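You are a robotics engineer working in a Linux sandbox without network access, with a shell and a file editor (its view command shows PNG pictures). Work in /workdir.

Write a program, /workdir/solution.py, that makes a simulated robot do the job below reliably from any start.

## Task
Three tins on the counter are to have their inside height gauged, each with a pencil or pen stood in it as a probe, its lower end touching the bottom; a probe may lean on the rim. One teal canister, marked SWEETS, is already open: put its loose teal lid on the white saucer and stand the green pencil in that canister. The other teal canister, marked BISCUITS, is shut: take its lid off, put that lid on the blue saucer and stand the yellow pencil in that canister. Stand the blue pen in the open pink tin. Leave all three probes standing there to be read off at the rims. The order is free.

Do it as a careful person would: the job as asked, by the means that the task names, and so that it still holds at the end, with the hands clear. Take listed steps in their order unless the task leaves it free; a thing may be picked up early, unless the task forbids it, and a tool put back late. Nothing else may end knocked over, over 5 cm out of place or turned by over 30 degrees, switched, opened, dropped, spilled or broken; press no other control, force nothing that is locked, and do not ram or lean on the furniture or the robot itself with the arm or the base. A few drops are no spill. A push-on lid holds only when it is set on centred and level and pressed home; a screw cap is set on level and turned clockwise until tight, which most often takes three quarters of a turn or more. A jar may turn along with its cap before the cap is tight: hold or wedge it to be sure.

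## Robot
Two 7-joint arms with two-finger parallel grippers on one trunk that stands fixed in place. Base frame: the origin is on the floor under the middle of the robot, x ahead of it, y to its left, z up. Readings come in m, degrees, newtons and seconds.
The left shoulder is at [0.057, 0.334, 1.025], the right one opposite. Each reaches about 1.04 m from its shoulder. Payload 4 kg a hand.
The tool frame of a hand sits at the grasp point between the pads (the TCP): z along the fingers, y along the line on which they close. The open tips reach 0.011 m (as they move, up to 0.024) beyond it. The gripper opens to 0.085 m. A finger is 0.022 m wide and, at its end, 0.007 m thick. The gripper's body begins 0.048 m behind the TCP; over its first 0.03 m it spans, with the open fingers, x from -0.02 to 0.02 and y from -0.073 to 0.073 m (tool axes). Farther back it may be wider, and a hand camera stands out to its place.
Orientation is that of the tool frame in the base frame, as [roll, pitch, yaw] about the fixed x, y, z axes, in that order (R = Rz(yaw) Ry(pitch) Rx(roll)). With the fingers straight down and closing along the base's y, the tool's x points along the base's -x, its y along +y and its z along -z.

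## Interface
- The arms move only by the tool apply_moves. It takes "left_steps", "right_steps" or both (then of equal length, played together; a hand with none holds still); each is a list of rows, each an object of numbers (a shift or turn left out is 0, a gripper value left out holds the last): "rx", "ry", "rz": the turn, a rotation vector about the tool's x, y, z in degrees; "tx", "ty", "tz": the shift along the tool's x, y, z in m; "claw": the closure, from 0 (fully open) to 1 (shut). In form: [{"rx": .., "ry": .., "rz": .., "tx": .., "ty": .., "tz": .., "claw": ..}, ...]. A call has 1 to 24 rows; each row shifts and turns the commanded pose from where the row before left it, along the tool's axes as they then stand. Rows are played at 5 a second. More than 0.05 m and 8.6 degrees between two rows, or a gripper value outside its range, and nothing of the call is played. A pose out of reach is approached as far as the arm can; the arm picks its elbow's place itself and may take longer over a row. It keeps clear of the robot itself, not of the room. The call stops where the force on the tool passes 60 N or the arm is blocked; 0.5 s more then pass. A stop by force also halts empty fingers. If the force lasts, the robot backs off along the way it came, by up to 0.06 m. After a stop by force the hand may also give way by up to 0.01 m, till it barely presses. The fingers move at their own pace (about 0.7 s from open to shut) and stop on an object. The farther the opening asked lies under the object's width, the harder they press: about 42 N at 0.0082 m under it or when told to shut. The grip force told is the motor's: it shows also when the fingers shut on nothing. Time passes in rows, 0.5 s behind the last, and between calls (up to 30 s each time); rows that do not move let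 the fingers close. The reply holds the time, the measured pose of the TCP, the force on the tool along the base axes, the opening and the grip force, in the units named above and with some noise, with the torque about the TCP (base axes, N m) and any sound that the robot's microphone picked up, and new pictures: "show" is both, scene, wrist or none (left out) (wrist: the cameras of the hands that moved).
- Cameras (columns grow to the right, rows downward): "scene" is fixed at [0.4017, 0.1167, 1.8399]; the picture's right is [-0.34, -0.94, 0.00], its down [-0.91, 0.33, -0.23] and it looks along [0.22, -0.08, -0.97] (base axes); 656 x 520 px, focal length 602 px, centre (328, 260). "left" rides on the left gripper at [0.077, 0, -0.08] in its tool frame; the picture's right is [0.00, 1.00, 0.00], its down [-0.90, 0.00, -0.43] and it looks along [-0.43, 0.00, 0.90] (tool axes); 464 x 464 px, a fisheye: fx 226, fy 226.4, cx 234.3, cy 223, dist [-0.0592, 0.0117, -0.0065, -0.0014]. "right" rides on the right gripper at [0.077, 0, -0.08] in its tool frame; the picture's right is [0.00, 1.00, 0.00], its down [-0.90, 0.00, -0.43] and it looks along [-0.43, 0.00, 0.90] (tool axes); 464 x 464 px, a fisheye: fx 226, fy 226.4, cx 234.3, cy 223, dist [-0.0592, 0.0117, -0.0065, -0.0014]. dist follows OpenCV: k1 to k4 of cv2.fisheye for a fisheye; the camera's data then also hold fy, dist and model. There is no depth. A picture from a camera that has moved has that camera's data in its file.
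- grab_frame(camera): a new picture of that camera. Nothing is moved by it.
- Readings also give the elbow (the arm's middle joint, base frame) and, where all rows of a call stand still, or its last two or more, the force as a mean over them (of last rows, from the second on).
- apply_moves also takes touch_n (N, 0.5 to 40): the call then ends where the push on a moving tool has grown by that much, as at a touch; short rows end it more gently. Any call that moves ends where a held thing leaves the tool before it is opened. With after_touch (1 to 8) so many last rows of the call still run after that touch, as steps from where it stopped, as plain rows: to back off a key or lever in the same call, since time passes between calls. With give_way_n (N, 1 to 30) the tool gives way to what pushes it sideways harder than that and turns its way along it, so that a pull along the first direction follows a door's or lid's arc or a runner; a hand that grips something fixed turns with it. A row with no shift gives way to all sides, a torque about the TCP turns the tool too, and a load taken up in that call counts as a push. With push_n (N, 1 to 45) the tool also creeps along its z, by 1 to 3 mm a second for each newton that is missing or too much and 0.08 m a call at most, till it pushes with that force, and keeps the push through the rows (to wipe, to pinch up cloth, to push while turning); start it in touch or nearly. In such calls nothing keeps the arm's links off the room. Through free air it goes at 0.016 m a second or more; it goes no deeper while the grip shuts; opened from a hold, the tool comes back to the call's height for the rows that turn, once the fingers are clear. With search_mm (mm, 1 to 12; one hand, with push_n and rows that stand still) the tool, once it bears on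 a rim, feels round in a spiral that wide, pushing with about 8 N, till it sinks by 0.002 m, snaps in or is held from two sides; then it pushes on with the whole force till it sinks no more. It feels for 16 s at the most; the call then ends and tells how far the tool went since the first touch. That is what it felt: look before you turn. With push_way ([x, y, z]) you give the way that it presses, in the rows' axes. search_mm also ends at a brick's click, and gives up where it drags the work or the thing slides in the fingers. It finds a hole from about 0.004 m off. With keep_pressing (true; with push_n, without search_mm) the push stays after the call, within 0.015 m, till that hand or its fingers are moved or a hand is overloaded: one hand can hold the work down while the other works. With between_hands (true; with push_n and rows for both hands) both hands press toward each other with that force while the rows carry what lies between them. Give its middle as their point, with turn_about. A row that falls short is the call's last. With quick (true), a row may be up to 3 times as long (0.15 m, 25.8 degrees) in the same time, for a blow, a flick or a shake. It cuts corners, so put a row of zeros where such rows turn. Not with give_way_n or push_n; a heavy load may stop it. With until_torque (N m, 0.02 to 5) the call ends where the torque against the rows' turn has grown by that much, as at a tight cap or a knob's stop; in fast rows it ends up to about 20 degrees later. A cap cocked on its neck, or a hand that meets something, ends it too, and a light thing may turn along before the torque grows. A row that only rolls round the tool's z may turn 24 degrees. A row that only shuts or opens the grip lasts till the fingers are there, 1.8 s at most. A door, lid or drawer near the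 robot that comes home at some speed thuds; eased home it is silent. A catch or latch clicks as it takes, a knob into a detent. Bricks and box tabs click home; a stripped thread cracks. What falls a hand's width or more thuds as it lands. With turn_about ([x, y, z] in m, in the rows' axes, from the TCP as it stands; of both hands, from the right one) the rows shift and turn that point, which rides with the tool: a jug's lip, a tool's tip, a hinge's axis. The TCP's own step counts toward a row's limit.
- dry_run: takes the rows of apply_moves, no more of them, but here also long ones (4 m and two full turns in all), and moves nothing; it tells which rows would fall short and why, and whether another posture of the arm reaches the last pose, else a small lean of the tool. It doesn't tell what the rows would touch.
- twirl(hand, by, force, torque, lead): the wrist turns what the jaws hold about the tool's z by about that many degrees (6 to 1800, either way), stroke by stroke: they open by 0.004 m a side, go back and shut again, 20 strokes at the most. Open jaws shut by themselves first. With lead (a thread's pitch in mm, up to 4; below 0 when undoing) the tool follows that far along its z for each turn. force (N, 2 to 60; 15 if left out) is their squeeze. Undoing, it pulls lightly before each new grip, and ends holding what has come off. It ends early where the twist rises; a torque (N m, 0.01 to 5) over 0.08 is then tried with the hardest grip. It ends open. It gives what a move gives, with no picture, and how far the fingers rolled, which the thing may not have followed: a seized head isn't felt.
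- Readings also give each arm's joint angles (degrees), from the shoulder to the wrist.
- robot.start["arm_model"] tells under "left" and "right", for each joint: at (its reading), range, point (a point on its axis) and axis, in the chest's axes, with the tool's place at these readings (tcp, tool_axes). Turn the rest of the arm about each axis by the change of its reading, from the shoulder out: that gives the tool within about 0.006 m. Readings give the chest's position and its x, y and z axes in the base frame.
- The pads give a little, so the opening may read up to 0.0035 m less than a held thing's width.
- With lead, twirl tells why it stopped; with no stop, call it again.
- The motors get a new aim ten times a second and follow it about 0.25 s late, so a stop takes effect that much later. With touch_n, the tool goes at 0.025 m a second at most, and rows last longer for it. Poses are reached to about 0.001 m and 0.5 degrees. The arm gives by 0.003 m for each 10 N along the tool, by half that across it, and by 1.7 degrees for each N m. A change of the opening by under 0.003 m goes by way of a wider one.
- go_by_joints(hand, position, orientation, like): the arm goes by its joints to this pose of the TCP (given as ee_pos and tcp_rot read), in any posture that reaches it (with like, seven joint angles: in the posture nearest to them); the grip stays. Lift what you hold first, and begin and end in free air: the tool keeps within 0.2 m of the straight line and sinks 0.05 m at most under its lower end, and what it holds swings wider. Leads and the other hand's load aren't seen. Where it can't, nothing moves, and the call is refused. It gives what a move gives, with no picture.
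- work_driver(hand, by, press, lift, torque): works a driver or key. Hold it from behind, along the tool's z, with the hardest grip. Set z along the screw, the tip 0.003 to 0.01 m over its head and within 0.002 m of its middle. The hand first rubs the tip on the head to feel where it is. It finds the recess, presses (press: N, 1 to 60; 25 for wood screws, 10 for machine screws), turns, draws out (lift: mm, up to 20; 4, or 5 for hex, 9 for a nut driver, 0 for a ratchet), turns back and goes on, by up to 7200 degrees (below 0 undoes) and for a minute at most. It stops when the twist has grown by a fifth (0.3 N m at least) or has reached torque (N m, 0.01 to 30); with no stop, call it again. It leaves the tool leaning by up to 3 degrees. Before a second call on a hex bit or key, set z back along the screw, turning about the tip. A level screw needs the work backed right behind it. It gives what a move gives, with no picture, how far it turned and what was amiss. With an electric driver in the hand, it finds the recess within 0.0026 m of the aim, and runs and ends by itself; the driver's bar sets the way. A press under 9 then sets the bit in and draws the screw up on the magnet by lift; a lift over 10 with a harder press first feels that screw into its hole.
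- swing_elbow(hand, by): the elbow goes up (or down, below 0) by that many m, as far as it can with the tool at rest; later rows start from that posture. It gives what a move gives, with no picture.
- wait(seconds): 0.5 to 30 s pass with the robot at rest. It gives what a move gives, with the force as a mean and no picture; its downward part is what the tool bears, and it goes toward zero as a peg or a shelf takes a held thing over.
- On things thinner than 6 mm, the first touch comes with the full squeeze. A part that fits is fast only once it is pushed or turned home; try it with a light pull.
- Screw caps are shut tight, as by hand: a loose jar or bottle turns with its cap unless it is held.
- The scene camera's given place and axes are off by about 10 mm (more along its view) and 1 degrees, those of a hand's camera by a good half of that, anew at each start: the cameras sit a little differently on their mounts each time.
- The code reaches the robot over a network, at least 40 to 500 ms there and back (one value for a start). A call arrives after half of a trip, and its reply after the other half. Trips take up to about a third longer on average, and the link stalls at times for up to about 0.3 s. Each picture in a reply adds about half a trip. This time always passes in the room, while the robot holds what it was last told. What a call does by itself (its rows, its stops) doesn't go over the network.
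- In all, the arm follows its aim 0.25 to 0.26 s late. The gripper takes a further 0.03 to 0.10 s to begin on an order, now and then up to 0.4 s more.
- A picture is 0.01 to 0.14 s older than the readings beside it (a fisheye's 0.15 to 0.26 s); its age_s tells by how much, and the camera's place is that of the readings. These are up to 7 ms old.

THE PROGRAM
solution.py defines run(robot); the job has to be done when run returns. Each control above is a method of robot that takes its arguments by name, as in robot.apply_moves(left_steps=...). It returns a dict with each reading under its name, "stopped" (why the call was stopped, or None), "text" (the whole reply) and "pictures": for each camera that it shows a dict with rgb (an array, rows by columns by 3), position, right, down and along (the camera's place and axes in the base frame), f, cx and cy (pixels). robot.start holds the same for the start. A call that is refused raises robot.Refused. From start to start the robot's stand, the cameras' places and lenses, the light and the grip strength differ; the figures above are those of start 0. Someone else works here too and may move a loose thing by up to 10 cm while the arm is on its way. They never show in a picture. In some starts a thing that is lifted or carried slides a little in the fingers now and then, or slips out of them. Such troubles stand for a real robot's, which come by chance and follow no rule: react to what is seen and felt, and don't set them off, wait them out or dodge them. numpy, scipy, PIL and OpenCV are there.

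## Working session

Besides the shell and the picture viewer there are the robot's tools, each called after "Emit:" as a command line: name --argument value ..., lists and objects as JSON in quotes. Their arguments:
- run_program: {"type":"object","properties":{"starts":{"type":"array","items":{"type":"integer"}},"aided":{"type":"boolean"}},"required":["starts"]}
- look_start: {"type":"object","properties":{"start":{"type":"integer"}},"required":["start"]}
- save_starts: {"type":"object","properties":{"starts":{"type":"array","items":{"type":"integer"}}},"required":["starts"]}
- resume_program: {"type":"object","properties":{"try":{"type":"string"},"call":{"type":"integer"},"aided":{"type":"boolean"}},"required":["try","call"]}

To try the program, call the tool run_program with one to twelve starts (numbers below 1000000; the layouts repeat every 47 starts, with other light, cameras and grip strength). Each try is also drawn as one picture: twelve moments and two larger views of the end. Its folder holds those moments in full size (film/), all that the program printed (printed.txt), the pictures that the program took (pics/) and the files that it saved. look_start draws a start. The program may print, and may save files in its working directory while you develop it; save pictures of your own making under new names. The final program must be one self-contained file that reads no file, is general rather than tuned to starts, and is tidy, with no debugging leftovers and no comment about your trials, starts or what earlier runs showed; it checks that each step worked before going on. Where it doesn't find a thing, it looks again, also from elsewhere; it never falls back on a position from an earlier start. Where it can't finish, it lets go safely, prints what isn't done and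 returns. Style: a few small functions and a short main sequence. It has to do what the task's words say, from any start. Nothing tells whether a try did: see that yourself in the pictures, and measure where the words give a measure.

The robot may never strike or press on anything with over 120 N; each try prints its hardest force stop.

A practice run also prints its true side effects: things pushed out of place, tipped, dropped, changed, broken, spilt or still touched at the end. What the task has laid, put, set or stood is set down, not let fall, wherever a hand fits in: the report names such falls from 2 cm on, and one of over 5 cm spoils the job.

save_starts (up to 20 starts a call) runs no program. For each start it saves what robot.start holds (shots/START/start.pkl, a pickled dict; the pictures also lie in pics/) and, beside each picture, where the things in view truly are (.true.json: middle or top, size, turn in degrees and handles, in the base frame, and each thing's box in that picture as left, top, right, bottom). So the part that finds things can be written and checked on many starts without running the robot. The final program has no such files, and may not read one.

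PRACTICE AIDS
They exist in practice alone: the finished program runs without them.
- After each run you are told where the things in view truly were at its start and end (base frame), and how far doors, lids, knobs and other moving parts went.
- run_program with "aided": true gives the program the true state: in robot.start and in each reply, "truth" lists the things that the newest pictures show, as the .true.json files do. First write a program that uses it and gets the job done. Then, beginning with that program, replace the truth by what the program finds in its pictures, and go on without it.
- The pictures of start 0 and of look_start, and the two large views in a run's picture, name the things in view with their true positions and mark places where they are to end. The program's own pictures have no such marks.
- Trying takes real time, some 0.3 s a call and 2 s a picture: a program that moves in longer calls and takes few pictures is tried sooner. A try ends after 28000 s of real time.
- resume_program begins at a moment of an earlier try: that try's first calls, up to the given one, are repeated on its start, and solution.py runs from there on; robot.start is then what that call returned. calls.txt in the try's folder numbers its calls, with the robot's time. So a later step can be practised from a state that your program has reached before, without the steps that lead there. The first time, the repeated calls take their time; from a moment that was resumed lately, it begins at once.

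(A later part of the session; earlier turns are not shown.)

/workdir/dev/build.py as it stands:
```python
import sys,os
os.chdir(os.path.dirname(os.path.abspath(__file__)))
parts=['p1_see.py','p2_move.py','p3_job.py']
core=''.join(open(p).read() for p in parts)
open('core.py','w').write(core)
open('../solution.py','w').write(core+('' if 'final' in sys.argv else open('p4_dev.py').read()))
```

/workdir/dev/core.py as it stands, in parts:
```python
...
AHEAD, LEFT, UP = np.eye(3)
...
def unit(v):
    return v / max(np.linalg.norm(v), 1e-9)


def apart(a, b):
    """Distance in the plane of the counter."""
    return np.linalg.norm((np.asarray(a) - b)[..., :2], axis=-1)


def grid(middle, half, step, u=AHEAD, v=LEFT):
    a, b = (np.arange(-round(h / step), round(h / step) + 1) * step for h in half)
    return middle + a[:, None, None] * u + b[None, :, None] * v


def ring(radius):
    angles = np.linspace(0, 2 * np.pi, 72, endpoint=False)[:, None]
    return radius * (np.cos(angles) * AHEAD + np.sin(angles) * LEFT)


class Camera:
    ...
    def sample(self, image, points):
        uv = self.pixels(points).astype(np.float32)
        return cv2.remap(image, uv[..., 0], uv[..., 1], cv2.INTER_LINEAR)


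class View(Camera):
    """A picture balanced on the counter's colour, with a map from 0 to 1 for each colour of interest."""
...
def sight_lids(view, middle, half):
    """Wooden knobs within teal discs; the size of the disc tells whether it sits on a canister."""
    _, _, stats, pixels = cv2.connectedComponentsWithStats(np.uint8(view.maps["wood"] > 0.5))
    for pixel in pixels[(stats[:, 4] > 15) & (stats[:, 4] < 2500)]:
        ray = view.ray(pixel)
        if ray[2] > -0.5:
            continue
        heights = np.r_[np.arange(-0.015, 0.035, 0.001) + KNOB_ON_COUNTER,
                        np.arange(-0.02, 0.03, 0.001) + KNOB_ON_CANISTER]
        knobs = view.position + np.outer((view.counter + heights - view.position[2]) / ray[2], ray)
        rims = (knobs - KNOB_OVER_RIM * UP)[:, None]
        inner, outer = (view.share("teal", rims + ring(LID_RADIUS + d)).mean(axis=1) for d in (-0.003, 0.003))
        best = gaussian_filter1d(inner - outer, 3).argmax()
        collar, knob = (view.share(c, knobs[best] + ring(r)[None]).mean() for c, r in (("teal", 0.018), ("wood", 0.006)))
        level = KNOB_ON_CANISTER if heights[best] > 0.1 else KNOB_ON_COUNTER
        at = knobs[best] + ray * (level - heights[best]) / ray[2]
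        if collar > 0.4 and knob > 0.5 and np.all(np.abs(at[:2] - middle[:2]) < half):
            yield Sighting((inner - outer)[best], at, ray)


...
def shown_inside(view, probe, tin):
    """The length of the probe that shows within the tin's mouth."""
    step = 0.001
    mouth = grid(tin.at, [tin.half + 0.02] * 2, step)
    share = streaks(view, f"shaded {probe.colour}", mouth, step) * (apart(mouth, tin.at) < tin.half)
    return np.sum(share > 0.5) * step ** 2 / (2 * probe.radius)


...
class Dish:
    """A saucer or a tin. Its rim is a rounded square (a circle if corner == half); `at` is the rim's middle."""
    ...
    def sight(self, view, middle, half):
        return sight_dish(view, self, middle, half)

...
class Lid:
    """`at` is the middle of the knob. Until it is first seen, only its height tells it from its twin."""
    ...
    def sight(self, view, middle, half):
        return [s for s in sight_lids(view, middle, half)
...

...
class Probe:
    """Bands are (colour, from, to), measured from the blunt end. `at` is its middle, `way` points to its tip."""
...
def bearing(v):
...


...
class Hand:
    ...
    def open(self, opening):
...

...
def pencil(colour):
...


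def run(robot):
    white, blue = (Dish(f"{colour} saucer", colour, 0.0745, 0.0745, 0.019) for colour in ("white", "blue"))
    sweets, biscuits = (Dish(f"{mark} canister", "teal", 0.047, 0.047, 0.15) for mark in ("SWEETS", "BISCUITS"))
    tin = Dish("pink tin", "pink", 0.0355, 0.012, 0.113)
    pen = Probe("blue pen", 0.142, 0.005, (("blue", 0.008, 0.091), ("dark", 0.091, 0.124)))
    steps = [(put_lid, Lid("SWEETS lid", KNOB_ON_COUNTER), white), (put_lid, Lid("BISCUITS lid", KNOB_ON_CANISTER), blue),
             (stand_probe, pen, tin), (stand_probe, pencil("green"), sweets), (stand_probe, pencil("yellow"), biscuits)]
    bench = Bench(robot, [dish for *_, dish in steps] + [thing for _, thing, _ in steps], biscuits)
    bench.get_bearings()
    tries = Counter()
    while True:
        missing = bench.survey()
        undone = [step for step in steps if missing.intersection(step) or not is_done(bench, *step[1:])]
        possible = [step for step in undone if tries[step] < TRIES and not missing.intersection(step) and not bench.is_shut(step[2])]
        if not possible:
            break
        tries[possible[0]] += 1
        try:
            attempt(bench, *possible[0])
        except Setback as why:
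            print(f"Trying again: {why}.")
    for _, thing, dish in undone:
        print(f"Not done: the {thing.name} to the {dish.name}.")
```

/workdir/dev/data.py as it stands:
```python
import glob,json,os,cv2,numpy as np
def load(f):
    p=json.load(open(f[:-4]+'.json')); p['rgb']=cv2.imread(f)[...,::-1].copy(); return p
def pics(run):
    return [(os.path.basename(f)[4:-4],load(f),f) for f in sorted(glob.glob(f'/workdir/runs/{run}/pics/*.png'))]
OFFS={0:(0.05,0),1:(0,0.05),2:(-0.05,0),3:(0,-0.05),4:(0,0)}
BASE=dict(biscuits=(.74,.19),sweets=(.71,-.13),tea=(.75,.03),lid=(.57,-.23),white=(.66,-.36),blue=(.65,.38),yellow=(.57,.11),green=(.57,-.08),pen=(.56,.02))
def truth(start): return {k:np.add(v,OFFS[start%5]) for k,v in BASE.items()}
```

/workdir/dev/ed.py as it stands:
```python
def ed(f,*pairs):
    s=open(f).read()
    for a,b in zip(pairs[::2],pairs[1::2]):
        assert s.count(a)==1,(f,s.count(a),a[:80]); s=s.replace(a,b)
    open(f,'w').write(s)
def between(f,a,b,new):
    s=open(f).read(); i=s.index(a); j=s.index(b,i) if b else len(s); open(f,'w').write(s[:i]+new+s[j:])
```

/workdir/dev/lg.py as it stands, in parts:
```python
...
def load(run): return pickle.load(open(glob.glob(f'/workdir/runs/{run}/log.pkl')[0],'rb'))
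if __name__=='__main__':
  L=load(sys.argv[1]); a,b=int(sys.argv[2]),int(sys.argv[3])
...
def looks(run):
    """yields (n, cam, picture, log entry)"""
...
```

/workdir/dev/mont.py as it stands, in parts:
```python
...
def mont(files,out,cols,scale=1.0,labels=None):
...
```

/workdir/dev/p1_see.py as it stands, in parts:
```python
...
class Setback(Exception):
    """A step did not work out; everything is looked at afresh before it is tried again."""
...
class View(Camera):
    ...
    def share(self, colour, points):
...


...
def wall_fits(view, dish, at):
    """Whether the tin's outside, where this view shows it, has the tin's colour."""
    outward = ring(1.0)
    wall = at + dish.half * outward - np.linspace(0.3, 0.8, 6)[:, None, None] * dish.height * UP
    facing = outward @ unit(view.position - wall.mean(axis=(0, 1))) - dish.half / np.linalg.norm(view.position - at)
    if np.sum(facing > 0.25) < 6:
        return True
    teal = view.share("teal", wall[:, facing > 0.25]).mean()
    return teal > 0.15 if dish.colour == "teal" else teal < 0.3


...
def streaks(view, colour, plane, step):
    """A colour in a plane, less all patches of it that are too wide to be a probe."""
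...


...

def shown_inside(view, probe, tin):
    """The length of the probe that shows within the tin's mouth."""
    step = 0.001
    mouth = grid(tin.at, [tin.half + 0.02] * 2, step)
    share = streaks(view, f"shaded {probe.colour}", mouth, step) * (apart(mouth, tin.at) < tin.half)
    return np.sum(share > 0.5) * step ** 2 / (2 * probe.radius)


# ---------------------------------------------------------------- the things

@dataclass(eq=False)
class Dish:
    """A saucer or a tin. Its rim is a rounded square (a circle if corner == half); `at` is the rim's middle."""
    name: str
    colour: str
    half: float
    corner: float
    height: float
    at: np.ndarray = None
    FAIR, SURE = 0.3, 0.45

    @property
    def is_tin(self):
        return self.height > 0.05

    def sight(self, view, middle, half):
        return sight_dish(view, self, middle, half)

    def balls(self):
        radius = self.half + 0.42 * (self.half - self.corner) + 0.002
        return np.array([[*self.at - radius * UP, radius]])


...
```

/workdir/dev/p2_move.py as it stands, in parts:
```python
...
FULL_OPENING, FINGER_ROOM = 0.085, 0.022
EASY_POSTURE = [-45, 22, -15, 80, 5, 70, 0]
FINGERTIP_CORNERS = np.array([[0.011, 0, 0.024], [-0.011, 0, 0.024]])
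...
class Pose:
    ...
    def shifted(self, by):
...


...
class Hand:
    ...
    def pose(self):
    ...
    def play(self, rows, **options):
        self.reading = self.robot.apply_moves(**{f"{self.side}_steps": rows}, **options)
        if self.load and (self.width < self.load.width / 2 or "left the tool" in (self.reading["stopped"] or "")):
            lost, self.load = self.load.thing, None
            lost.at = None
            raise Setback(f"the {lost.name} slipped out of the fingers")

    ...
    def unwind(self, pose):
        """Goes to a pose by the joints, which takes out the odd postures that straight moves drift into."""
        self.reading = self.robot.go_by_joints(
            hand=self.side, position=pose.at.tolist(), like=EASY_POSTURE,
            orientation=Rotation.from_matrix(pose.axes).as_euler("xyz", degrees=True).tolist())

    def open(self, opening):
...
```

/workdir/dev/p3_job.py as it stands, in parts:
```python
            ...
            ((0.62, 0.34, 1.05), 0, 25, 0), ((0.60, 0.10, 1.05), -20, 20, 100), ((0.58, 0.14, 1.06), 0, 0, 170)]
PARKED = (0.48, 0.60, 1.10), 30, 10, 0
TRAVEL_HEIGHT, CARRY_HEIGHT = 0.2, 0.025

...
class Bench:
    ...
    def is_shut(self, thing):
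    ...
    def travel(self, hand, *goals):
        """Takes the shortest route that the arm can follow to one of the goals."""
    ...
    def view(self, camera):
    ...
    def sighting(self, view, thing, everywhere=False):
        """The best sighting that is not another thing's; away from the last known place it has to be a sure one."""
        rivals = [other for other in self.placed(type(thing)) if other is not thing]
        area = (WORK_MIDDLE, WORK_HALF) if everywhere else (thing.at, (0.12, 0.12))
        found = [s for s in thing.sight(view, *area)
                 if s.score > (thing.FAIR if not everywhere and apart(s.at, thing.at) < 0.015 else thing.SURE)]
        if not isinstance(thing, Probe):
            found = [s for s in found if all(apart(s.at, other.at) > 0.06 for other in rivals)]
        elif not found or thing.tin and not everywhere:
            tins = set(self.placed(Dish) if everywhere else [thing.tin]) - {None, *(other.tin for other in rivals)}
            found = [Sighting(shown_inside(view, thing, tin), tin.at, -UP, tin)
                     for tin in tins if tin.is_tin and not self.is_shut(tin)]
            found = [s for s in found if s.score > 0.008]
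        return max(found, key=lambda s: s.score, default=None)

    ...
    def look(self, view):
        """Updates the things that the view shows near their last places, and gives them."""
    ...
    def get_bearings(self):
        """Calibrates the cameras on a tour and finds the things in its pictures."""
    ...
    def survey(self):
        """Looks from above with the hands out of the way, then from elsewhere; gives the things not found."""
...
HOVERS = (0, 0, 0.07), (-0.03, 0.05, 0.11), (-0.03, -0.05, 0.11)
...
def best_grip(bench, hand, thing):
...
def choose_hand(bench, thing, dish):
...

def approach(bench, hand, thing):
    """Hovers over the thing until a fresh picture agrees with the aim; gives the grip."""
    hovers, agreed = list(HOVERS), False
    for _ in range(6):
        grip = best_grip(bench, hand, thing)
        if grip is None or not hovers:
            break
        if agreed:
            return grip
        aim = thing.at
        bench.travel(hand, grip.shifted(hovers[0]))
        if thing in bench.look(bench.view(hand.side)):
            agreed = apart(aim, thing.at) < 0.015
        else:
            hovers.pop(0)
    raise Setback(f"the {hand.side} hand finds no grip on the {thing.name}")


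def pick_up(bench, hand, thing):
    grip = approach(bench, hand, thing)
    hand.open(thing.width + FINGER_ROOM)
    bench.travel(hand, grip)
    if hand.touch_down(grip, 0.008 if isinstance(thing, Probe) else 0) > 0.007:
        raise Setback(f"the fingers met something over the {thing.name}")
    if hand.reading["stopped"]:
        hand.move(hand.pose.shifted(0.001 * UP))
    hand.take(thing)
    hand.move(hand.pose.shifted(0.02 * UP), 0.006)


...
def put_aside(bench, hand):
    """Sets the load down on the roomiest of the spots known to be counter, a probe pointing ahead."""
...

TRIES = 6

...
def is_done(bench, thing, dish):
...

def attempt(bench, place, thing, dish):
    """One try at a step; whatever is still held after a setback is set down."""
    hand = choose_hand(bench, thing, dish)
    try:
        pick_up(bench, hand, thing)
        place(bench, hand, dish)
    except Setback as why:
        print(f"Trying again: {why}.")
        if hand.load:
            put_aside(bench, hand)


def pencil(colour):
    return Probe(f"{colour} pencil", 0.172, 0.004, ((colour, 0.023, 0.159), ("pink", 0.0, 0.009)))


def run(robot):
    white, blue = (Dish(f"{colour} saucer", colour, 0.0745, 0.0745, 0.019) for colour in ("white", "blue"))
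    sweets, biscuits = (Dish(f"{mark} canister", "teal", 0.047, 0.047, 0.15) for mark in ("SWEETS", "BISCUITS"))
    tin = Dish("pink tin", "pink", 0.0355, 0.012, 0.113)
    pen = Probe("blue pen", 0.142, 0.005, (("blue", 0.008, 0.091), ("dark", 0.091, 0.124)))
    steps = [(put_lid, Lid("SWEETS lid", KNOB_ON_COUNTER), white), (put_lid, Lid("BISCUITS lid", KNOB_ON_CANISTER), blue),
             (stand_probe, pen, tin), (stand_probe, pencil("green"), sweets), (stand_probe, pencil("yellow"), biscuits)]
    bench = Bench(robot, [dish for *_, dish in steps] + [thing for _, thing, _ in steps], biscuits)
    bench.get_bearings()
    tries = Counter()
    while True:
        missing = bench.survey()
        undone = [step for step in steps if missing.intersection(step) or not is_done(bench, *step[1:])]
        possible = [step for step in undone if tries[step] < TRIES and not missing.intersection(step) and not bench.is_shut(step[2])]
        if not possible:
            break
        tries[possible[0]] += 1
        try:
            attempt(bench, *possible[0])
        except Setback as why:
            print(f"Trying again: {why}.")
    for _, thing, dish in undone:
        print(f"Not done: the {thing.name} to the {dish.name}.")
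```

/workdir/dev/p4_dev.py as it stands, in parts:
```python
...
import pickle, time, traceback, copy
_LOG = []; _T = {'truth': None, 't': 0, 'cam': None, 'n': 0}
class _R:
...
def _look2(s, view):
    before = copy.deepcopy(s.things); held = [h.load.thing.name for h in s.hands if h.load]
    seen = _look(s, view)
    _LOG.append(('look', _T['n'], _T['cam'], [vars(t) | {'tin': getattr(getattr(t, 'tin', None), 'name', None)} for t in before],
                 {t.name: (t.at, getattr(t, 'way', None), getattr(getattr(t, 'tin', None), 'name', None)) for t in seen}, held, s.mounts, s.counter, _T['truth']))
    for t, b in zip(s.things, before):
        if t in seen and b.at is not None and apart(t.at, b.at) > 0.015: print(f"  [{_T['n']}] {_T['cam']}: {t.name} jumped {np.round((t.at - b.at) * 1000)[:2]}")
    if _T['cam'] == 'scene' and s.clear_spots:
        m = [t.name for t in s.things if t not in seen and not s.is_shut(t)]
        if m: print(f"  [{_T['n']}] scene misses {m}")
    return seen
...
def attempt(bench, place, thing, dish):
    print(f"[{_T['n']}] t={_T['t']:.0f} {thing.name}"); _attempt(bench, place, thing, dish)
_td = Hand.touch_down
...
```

```bash
cd /workdir/dev; cat > ev.py <<'E'
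"""re-run the sight functions on logged looks; compare with truth.  usage: ev.py glob..."""
import sys,glob,os,re,pickle,collections
from multiprocessing import Pool
from lg import *
import data
from core import *
def mk():
    return {t.name:t for t in [Dish("white saucer","white",.0745,.0745,.019),Dish("blue saucer","blue",.0745,.0745,.019),Dish("SWEETS canister","teal",.047,.047,.15),Dish("BISCUITS canister","teal",.047,.047,.15),Dish("pink tin","pink",.0355,.012,.113),
      Lid("SWEETS lid",None),Lid("BISCUITS lid",None),Probe("blue pen",0.142,0.005,(("blue",0.008,0.091),("dark",0.091,0.124))),pencil("green"),pencil("yellow")]}
KEY={"white saucer":('white','saucer',.77),"blue saucer":('blue','saucer',.77),"SWEETS canister":('sweets','canister',.835),"BISCUITS canister":('biscuits','canister',.835),"pink tin":('tea','tea tin',.816),"SWEETS lid":('lid','lid',.782),"BISCUITS lid":('biscuits','lid',.918),"blue pen":('pen','pen',.765),"green pencil":('green','pencil',.764),"yellow pencil":('yellow','pencil',.764)}
def track(run):
    s=int(run.split('start')[1]); T0=data.truth(s%47); T={k:dict(centre=[*T0[v[0]],v[2]],yaw=0,tilt=0) for k,v in KEY.items()}
    for n,cam,pic,e in looks(run):
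        vis=set()
        for kind in {v[1] for v in KEY.values()}:
            ts=[t for t in e[8] or [] if t['name']==kind and 'centre' in t]; ks=[k for k in KEY if KEY[k][1]==kind]
            for d,i,k in sorted((np.linalg.norm(np.subtract(t['centre'],T[k]['centre'])),i,k) for i,t in enumerate(ts) for k in ks):
                if k not in vis and ts[i] is not None: T[k]=ts[i]; vis.add(k); ts[i]=None
        yield n,cam,pic,e,dict(T),vis
def one(run):
    out=[]; TH=mk()
    for n,cam,pic,e,T,vis in track(run):
        v=View(pic[1],e[6][cam],e[7])
        for k,t in TH.items():
            if k in e[5]: continue
            c=np.array(T[k]['centre']); t.at=np.array([*c[:2],e[7]+getattr(t,'height',0)])
            if k=='BISCUITS canister' and T['BISCUITS lid']['centre'][2]>.9 and 'BISCUITS lid' not in e[5]: continue
        for k,t in TH.items():
            if k in e[5] or t.at is None: continue
            c=np.array(T[k]['centre'])
            if isinstance(t,Probe):
                for d in TH.values():
                    if isinstance(d,Dish) and d.is_tin and d.at is not None and not (d.name[0]=='B' and T['BISCUITS lid']['centre'][2]>.9):
                        occ=[q for q in ("blue pen","green pencil","yellow pencil") if T[q]['centre'][2]>.8 and apart(T[q]['centre'],d.at)<.05]
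                        if k in occ or not occ: out.append((run,n,cam,pic[2],'in '+k,shown_inside(v,t,d),k in occ,d.name))
                if c[2]>.8: continue
            if k=='BISCUITS canister' and T['BISCUITS lid']['centre'][2]>.9: continue
            S=list(t.sight(v,c,(.12,.12))); tr=[];fa=[]
            for s in S:
                ok=apart(s.at,c)<.015 and (not isinstance(t,Probe) or np.cos(np.radians(bearing(s.way)-T[k]['yaw']))>.99)
                (tr if ok else fa).append(s)
            b=max(tr,key=lambda s:s.score,default=None); f=max(fa,key=lambda s:s.score,default=None)
            out.append((run,n,cam,pic[2],k,b and b.score,b and (b.at-c)[:2]*1000,f and f.score,f and (f.at-c)[:2]*1000,np.linalg.norm(v.position-c)))
    return out
if __name__=='__main__':
    runs=[os.path.basename(p) for g in sys.argv[1:] for p in sorted(glob.glob('../runs/'+g))]
    with Pool(2) as p: R=sum(p.map(one,runs),[])
    pickle.dump(R,open('ev.pkl','wb'))
    q=lambda x,ps:np.round(np.percentile(x,ps),2) if len(x) else '-'
    for k,t in mk().items():
        for c in ('scene','hand'):
            X=[r for r in R if r[4]==k and (r[2]=='scene')==(c=='scene')]
            tr=[r[5] or 0 for r in X]; err=[np.linalg.norm(r[6]) for r in X if (r[5] or 0)>t.FAIR]; fa=[r[7] for r in X if r[7] and r[7]>(r[5] or 0)]
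            print(f'{k:18}{c:6}n={len(X)} seen {np.mean(np.array(tr)>t.FAIR):.2f} sure {np.mean(np.array(tr)>t.SURE):.2f} true',q(tr,[0,10,50]),'err',q(err,[50,90,100]),'false',np.round(sorted(fa)[-4:],2))
        if isinstance(t,Probe):
            for c in ('scene','hand'):
                X=[r for r in R if r[4]=='in '+k and (r[2]=='scene')==(c=='scene')]
                print('   in',c,q([r[5]*1000 for r in X if r[6]],[0,10,50,90]),'false',np.round(sorted(r[5]*1000 for r in X if not r[6])[-6:],1))
E
time python3 ev.py '013_*'
```

```text
white saucer      scene n=30 seen 1.00 sure 1.00 true [0.76 0.76 0.82] err [1.5  2.12 2.12] false []
white saucer      hand  n=69 seen 0.62 sure 0.45 true [0.   0.   0.41] err [ 1.5   8.64 10.61] false [0.22 0.24 0.27 0.28]
blue saucer       scene n=30 seen 1.00 sure 1.00 true [0.93 0.93 0.94] err [0.  1.5 1.5] false []
blue saucer       hand  n=69 seen 0.70 sure 0.67 true [0.   0.   0.67] err [1.5  3.35 4.24] false []
SWEETS canister   scene n=30 seen 1.00 sure 1.00 true [0.69 0.7  0.76] err [1.5  2.12 2.12] false []
SWEETS canister   hand  n=69 seen 0.62 sure 0.62 true [0.  0.  0.6] err [1.5  2.12 3.35] false [0.2  0.21 0.23 0.23]
BISCUITS canister scene n=22 seen 0.64 sure 0.64 true [0.   0.   0.73] err [1.5  2.12 2.12] false []
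BISCUITS canister hand  n=57 seen 0.61 sure 0.53 true [0.   0.   0.48] err [2.12 4.74 6.  ] false [0.2  0.21 0.23 0.25]
pink tin          scene n=30 seen 1.00 sure 1.00 true [0.68 0.68 0.71] err [1.5  2.12 2.12] false []
pink tin          hand  n=69 seen 0.59 sure 0.57 true [0.   0.   0.72] err [1.5  2.12 3.  ] false [0.36 0.39 0.39 0.43]
SWEETS lid        scene n=30 seen 1.00 sure 1.00 true [0.74 0.75 0.87] err [6.42 8.8  8.96] false []
SWEETS lid        hand  n=65 seen 0.26 sure 0.22 true [0. 0. 0.] err [12.6  14.62 15.  ] false [0.48 0.5  0.5  0.52]
BISCUITS lid      scene n=30 seen 1.00 sure 1.00 true [0.79 0.8  0.95] err [1.82 6.1  6.21] false []
BISCUITS lid      hand  n=65 seen 0.31 sure 0.31 true [0. 0. 0.] err [ 9.78 12.32 14.22] false [0.45 0.48]
blue pen          scene n=12 seen 1.00 sure 1.00 true [0.92 0.92 0.94] err [1.36 2.5  2.68] false []
blue pen          hand  n=21 seen 0.43 sure 0.43 true [0. 0. 0.] err [2.99 7.06 8.29] false []
   in scene [ 9.4   9.47 42.1  43.35] false [0. 0. 0. 0. 0. 0.]
   in hand [ 0.    0.   40.   65.83] false [0.  0.  0.  0.6 0.8 0.9]
green pencil      scene n=17 seen 1.00 sure 1.00 true [0.96 0.96 0.97] err [0.86 1.53 2.15] false []
green pencil      hand  n=35 seen 0.71 sure 0.57 true [0.   0.   0.93] err [ 1.78  4.54 14.33] false [0.64]
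   in scene [ 0.    1.88 13.38 36.22] false [0. 0. 0. 0. 0. 0.]
   in hand [ 0.    0.   11.31 36.  ] false [0.  0.  0.  0.  0.  0.1]
yellow pencil     scene n=26 seen 1.00 sure 0.96 true [0.73 0.96 0.98] err [1.   1.7  2.24] false []
yellow pencil     hand  n=59 seen 0.83 sure 0.78 true [0.   0.   0.95] err [ 1.75  4.01 11.38] false [0.22 0.32 0.33 0.78]
   in scene [24.75 29.81 46.31 72.61] false [0.  0.  0.  0.1 0.2 0.4]
   in hand [50.25 51.77 57.87 63.97] false [2.4 2.6 3.5 4.7 4.9 6.4]
real	0m28.376s
user	0m47.854s
sys	0m0.179s
```

```bash
cd /workdir/dev; cat > crops.py <<'E'
import pickle,cv2,numpy as np,data
from lg import *
from core import *
from mont import mont
def crop(r,at,half=.075,px=200,wb=True):
    L=load(r[0]); e=[e for e in L if e[0]=='look' and e[1]==r[1]][-1]; v=View(data.load(r[3]),e[6][r[2]],e[7])
    g=grid(np.array(at,float),(half,half),2*half/px,u=-AHEAD,v=-LEFT); return np.uint8(np.clip(v.sample(v.rgb,g)*220,0,255))[...,::-1].copy(),v
def tr(r,k): return data.truth(int(r[0].split('start')[1])%47)[k]
E
python3 - <<'E'
from crops import *
R=pickle.load(open('ev.pkl','rb')); ims=[];lab=[];seen=set()
for r in R:
    if r[4]=='in green pencil' and r[6] and (r[0],r[2]) not in seen and (r[2]=='scene' or r[5]>0):
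        seen.add((r[0],r[2])); ims.append(crop(r,[*tr(r,'sweets'),.91])[0]); lab.append(f'{r[0][-1]} {r[2]} {r[5]*1000:.0f}')
r=[r for r in R if r[4]=='BISCUITS canister' and r[2]=='scene' and not r[5]][0]
im,v=crop(r,[*tr(r,'biscuits'),.91],.12); ims.append(im); lab.append('bis')
at=np.array([*tr(r,'biscuits'),.91]); outward=ring(1.0); wall=at+.047*outward-np.linspace(.3,.8,6)[:,None,None]*.15*UP
facing=outward@unit(v.position-wall.mean(axis=(0,1)))-.047/np.linalg.norm(v.position-at); print(np.round(np.median(v.sample(cv2.cvtColor(v.rgb,cv2.COLOR_RGB2HSV),wall[:,facing>.25]).reshape(-1,3),0),2),(facing>.25).sum())
r=[r for r in R if r[4]=='in blue pen' and r[2]=='scene' and r[6] and r[5]<.012][0]; ims.append(crop(r,[*tr(r,'tea'),.873])[0]); lab.append('pen')
for r in [r for r in R if r[4]=='pink tin' and r[7] and r[7]>.38 and r[7]>(r[5] or 0)][:2]:
    ims.append(crop(r,[*tr(r,'tea')+r[8]/1000,.873])[0]); lab.append(f'false tea {r[7]:.2f}')
mont(ims,'z.png',6,1.0,lab)
E
```

```text
[165.31   0.15   0.53] 13
```

View /workdir/dev/z.png

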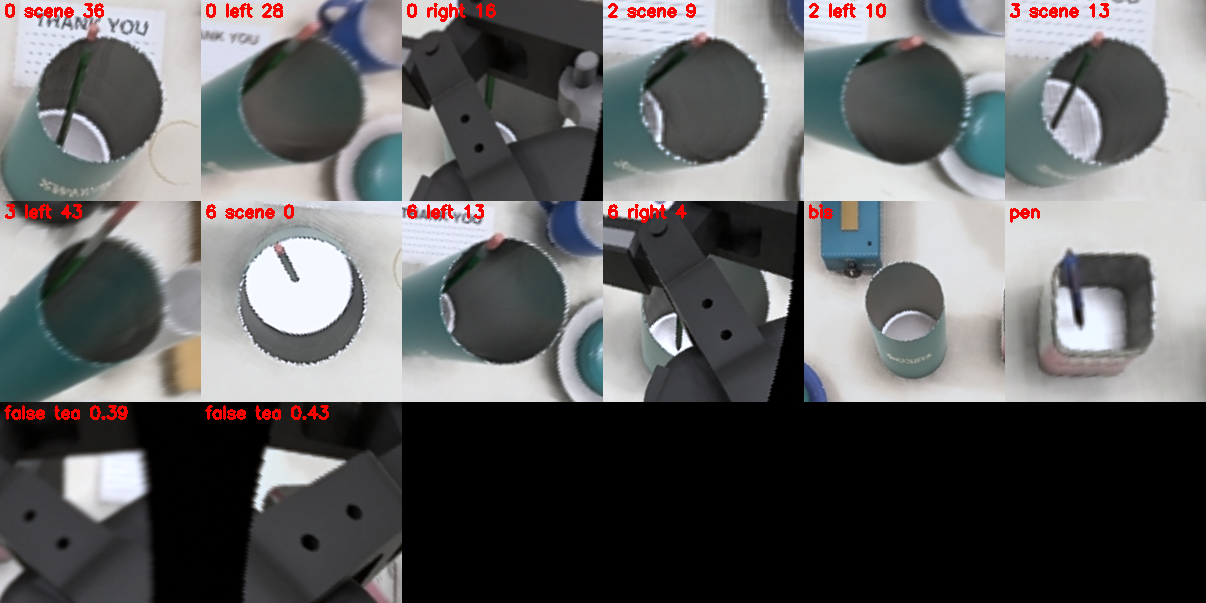

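```bash
cd /workdir/dev; python3 - <<'E'
from ed import *
between('p1_see.py','def shown_inside','\n\n# ---------------------------------------------------------------- the things','''def shown_inside(view, probe, tin):
    """The length of the probe that shows within the tin's mouth; where it is expected, its eraser counts too."""
    step = 0.001
    mouth = grid(tin.at, [tin.half + 0.04] * 2, step)
    shown = (streaks(view, f"shaded {probe.colour}", mouth, step) > 0.5) & (apart(mouth, tin.at) < tin.half)
    if tin is probe.tin and tin.colour != "pink":
        shown |= (streaks(view, "pink", mouth, step) > 0.5) & (apart(mouth, tin.at) < tin.half + 0.025)
    return shown.sum() * step ** 2 / probe.width
''')
ed('p1_see.py','''    if np.sum(facing > 0.25) < 6:
        return True
    teal = view.share("teal", wall[:, facing > 0.25]).mean()''','''    if np.sum(facing > 0.35) < 6:
        return True
    teal = view.share("teal", wall[:, facing > 0.35]).mean()''','FAIR, SURE = 0.3, 0.45','FAIR, SURE = 0.3, 0.52')
ed('p2_move.py','''            lost, self.load = self.load.thing, None
            lost.at = None
''','''            lost = self.load.thing
            lost.at = None
            self.open(lost.width + FINGER_ROOM)
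''','''        self.reading = self.robot.go_by_joints(
            hand=self.side, position=pose.at.tolist(), like=EASY_POSTURE,
            orientation=Rotation.from_matrix(pose.axes).as_euler("xyz", degrees=True).tolist())
''','''        with suppress(self.robot.Refused):
            self.reading = self.robot.go_by_joints(
                hand=self.side, position=pose.at.tolist(), like=EASY_POSTURE,
                orientation=Rotation.from_matrix(pose.axes).as_euler("xyz", degrees=True).tolist())
''','[-45, 22, -15, 80, 5, 70, 0]','[-45, 22, -15, 80, 5, 70, 45]')
ed('p3_job.py','30, 10, 0\n','30, 10, 45\n','s.score > 0.008','s.score > 0.005','TRIES = 6','TRIES = 10')
between('p3_job.py','def approach','def pick_up','''def approach(bench, hand, thing):
    """Hovers over the thing until a fresh picture agrees with the aim; gives the grip."""
    hovers, grip = list(HOVERS), best_grip(bench, hand, thing)
    for _ in range(5):
        if not (grip and hovers):
            break
        bench.travel(hand, grip.shifted(hovers[0]))
        if thing not in bench.look(bench.view(hand.side)):
            hovers.pop(0)
            continue
        aim, grip = grip, best_grip(bench, hand, thing)
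        if grip and apart(aim.at, grip.at) < 0.015:
            return grip
    raise Setback(f"the {hand.side} hand finds no grip on the {thing.name}")


''')
between('p3_job.py','def attempt','def pencil','''def attempt(bench, place, thing, dish):
    """One try at a step; whatever is still held after a setback is set down."""
    hand = choose_hand(bench, thing, dish)
    try:
        pick_up(bench, hand, thing)
        place(bench, hand, dish)
    except Setback as why:
        print(f"Setback: {why}.")
        if hand.load:
            with suppress(Setback):
                put_aside(bench, hand)


def work_through(bench, steps):
    """Looks, tries the first step that is not seen to be done, and so on; yields the undone steps after each look."""
    tries = Counter()
    while True:
        missing = bench.survey()
        undone = [step for step in steps if missing.intersection(step) or not is_done(bench, *step[1:])]
        yield undone
        possible = [step for step in undone
                    if tries[step] < TRIES and not missing.intersection(step) and not bench.is_shut(step[2])]
        if not possible:
            return
        tries[possible[0]] += 1
        attempt(bench, *possible[0])


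''')
between('p3_job.py','    bench.get_bearings()\n    tries',None,'''    undone = steps
    try:
        bench.get_bearings()
        for undone in work_through(bench, steps):
            print(f"Steps seen to be done: {len(steps) - len(undone)} of {len(steps)}.")
    except (Setback, robot.Refused) as why:
        print(f"Giving up: {why}.")
    for _, thing, dish in undone:
        print(f"Not done: the {thing.name} to the {dish.name}.")
''')
ed('p4_dev.py',"if t in seen and b.at is not None and","if t in seen and b.at is not None and not getattr(b, 'tin', None) and","_LOG = []; ","""_print = print
def print(*a):
    if not str(a[0]).startswith('Steps seen'): _print(*a)
_LOG = []; ""","""    print(f"[{_T['n']}] t={_T['t']:.0f} {thing.name}"); _attempt""","""    _print(f"[{_T['n']}] {thing.name};", end=' '); _attempt""")
E
python3 build.py; python3 -c "import core"
```

```text
(no output)
```

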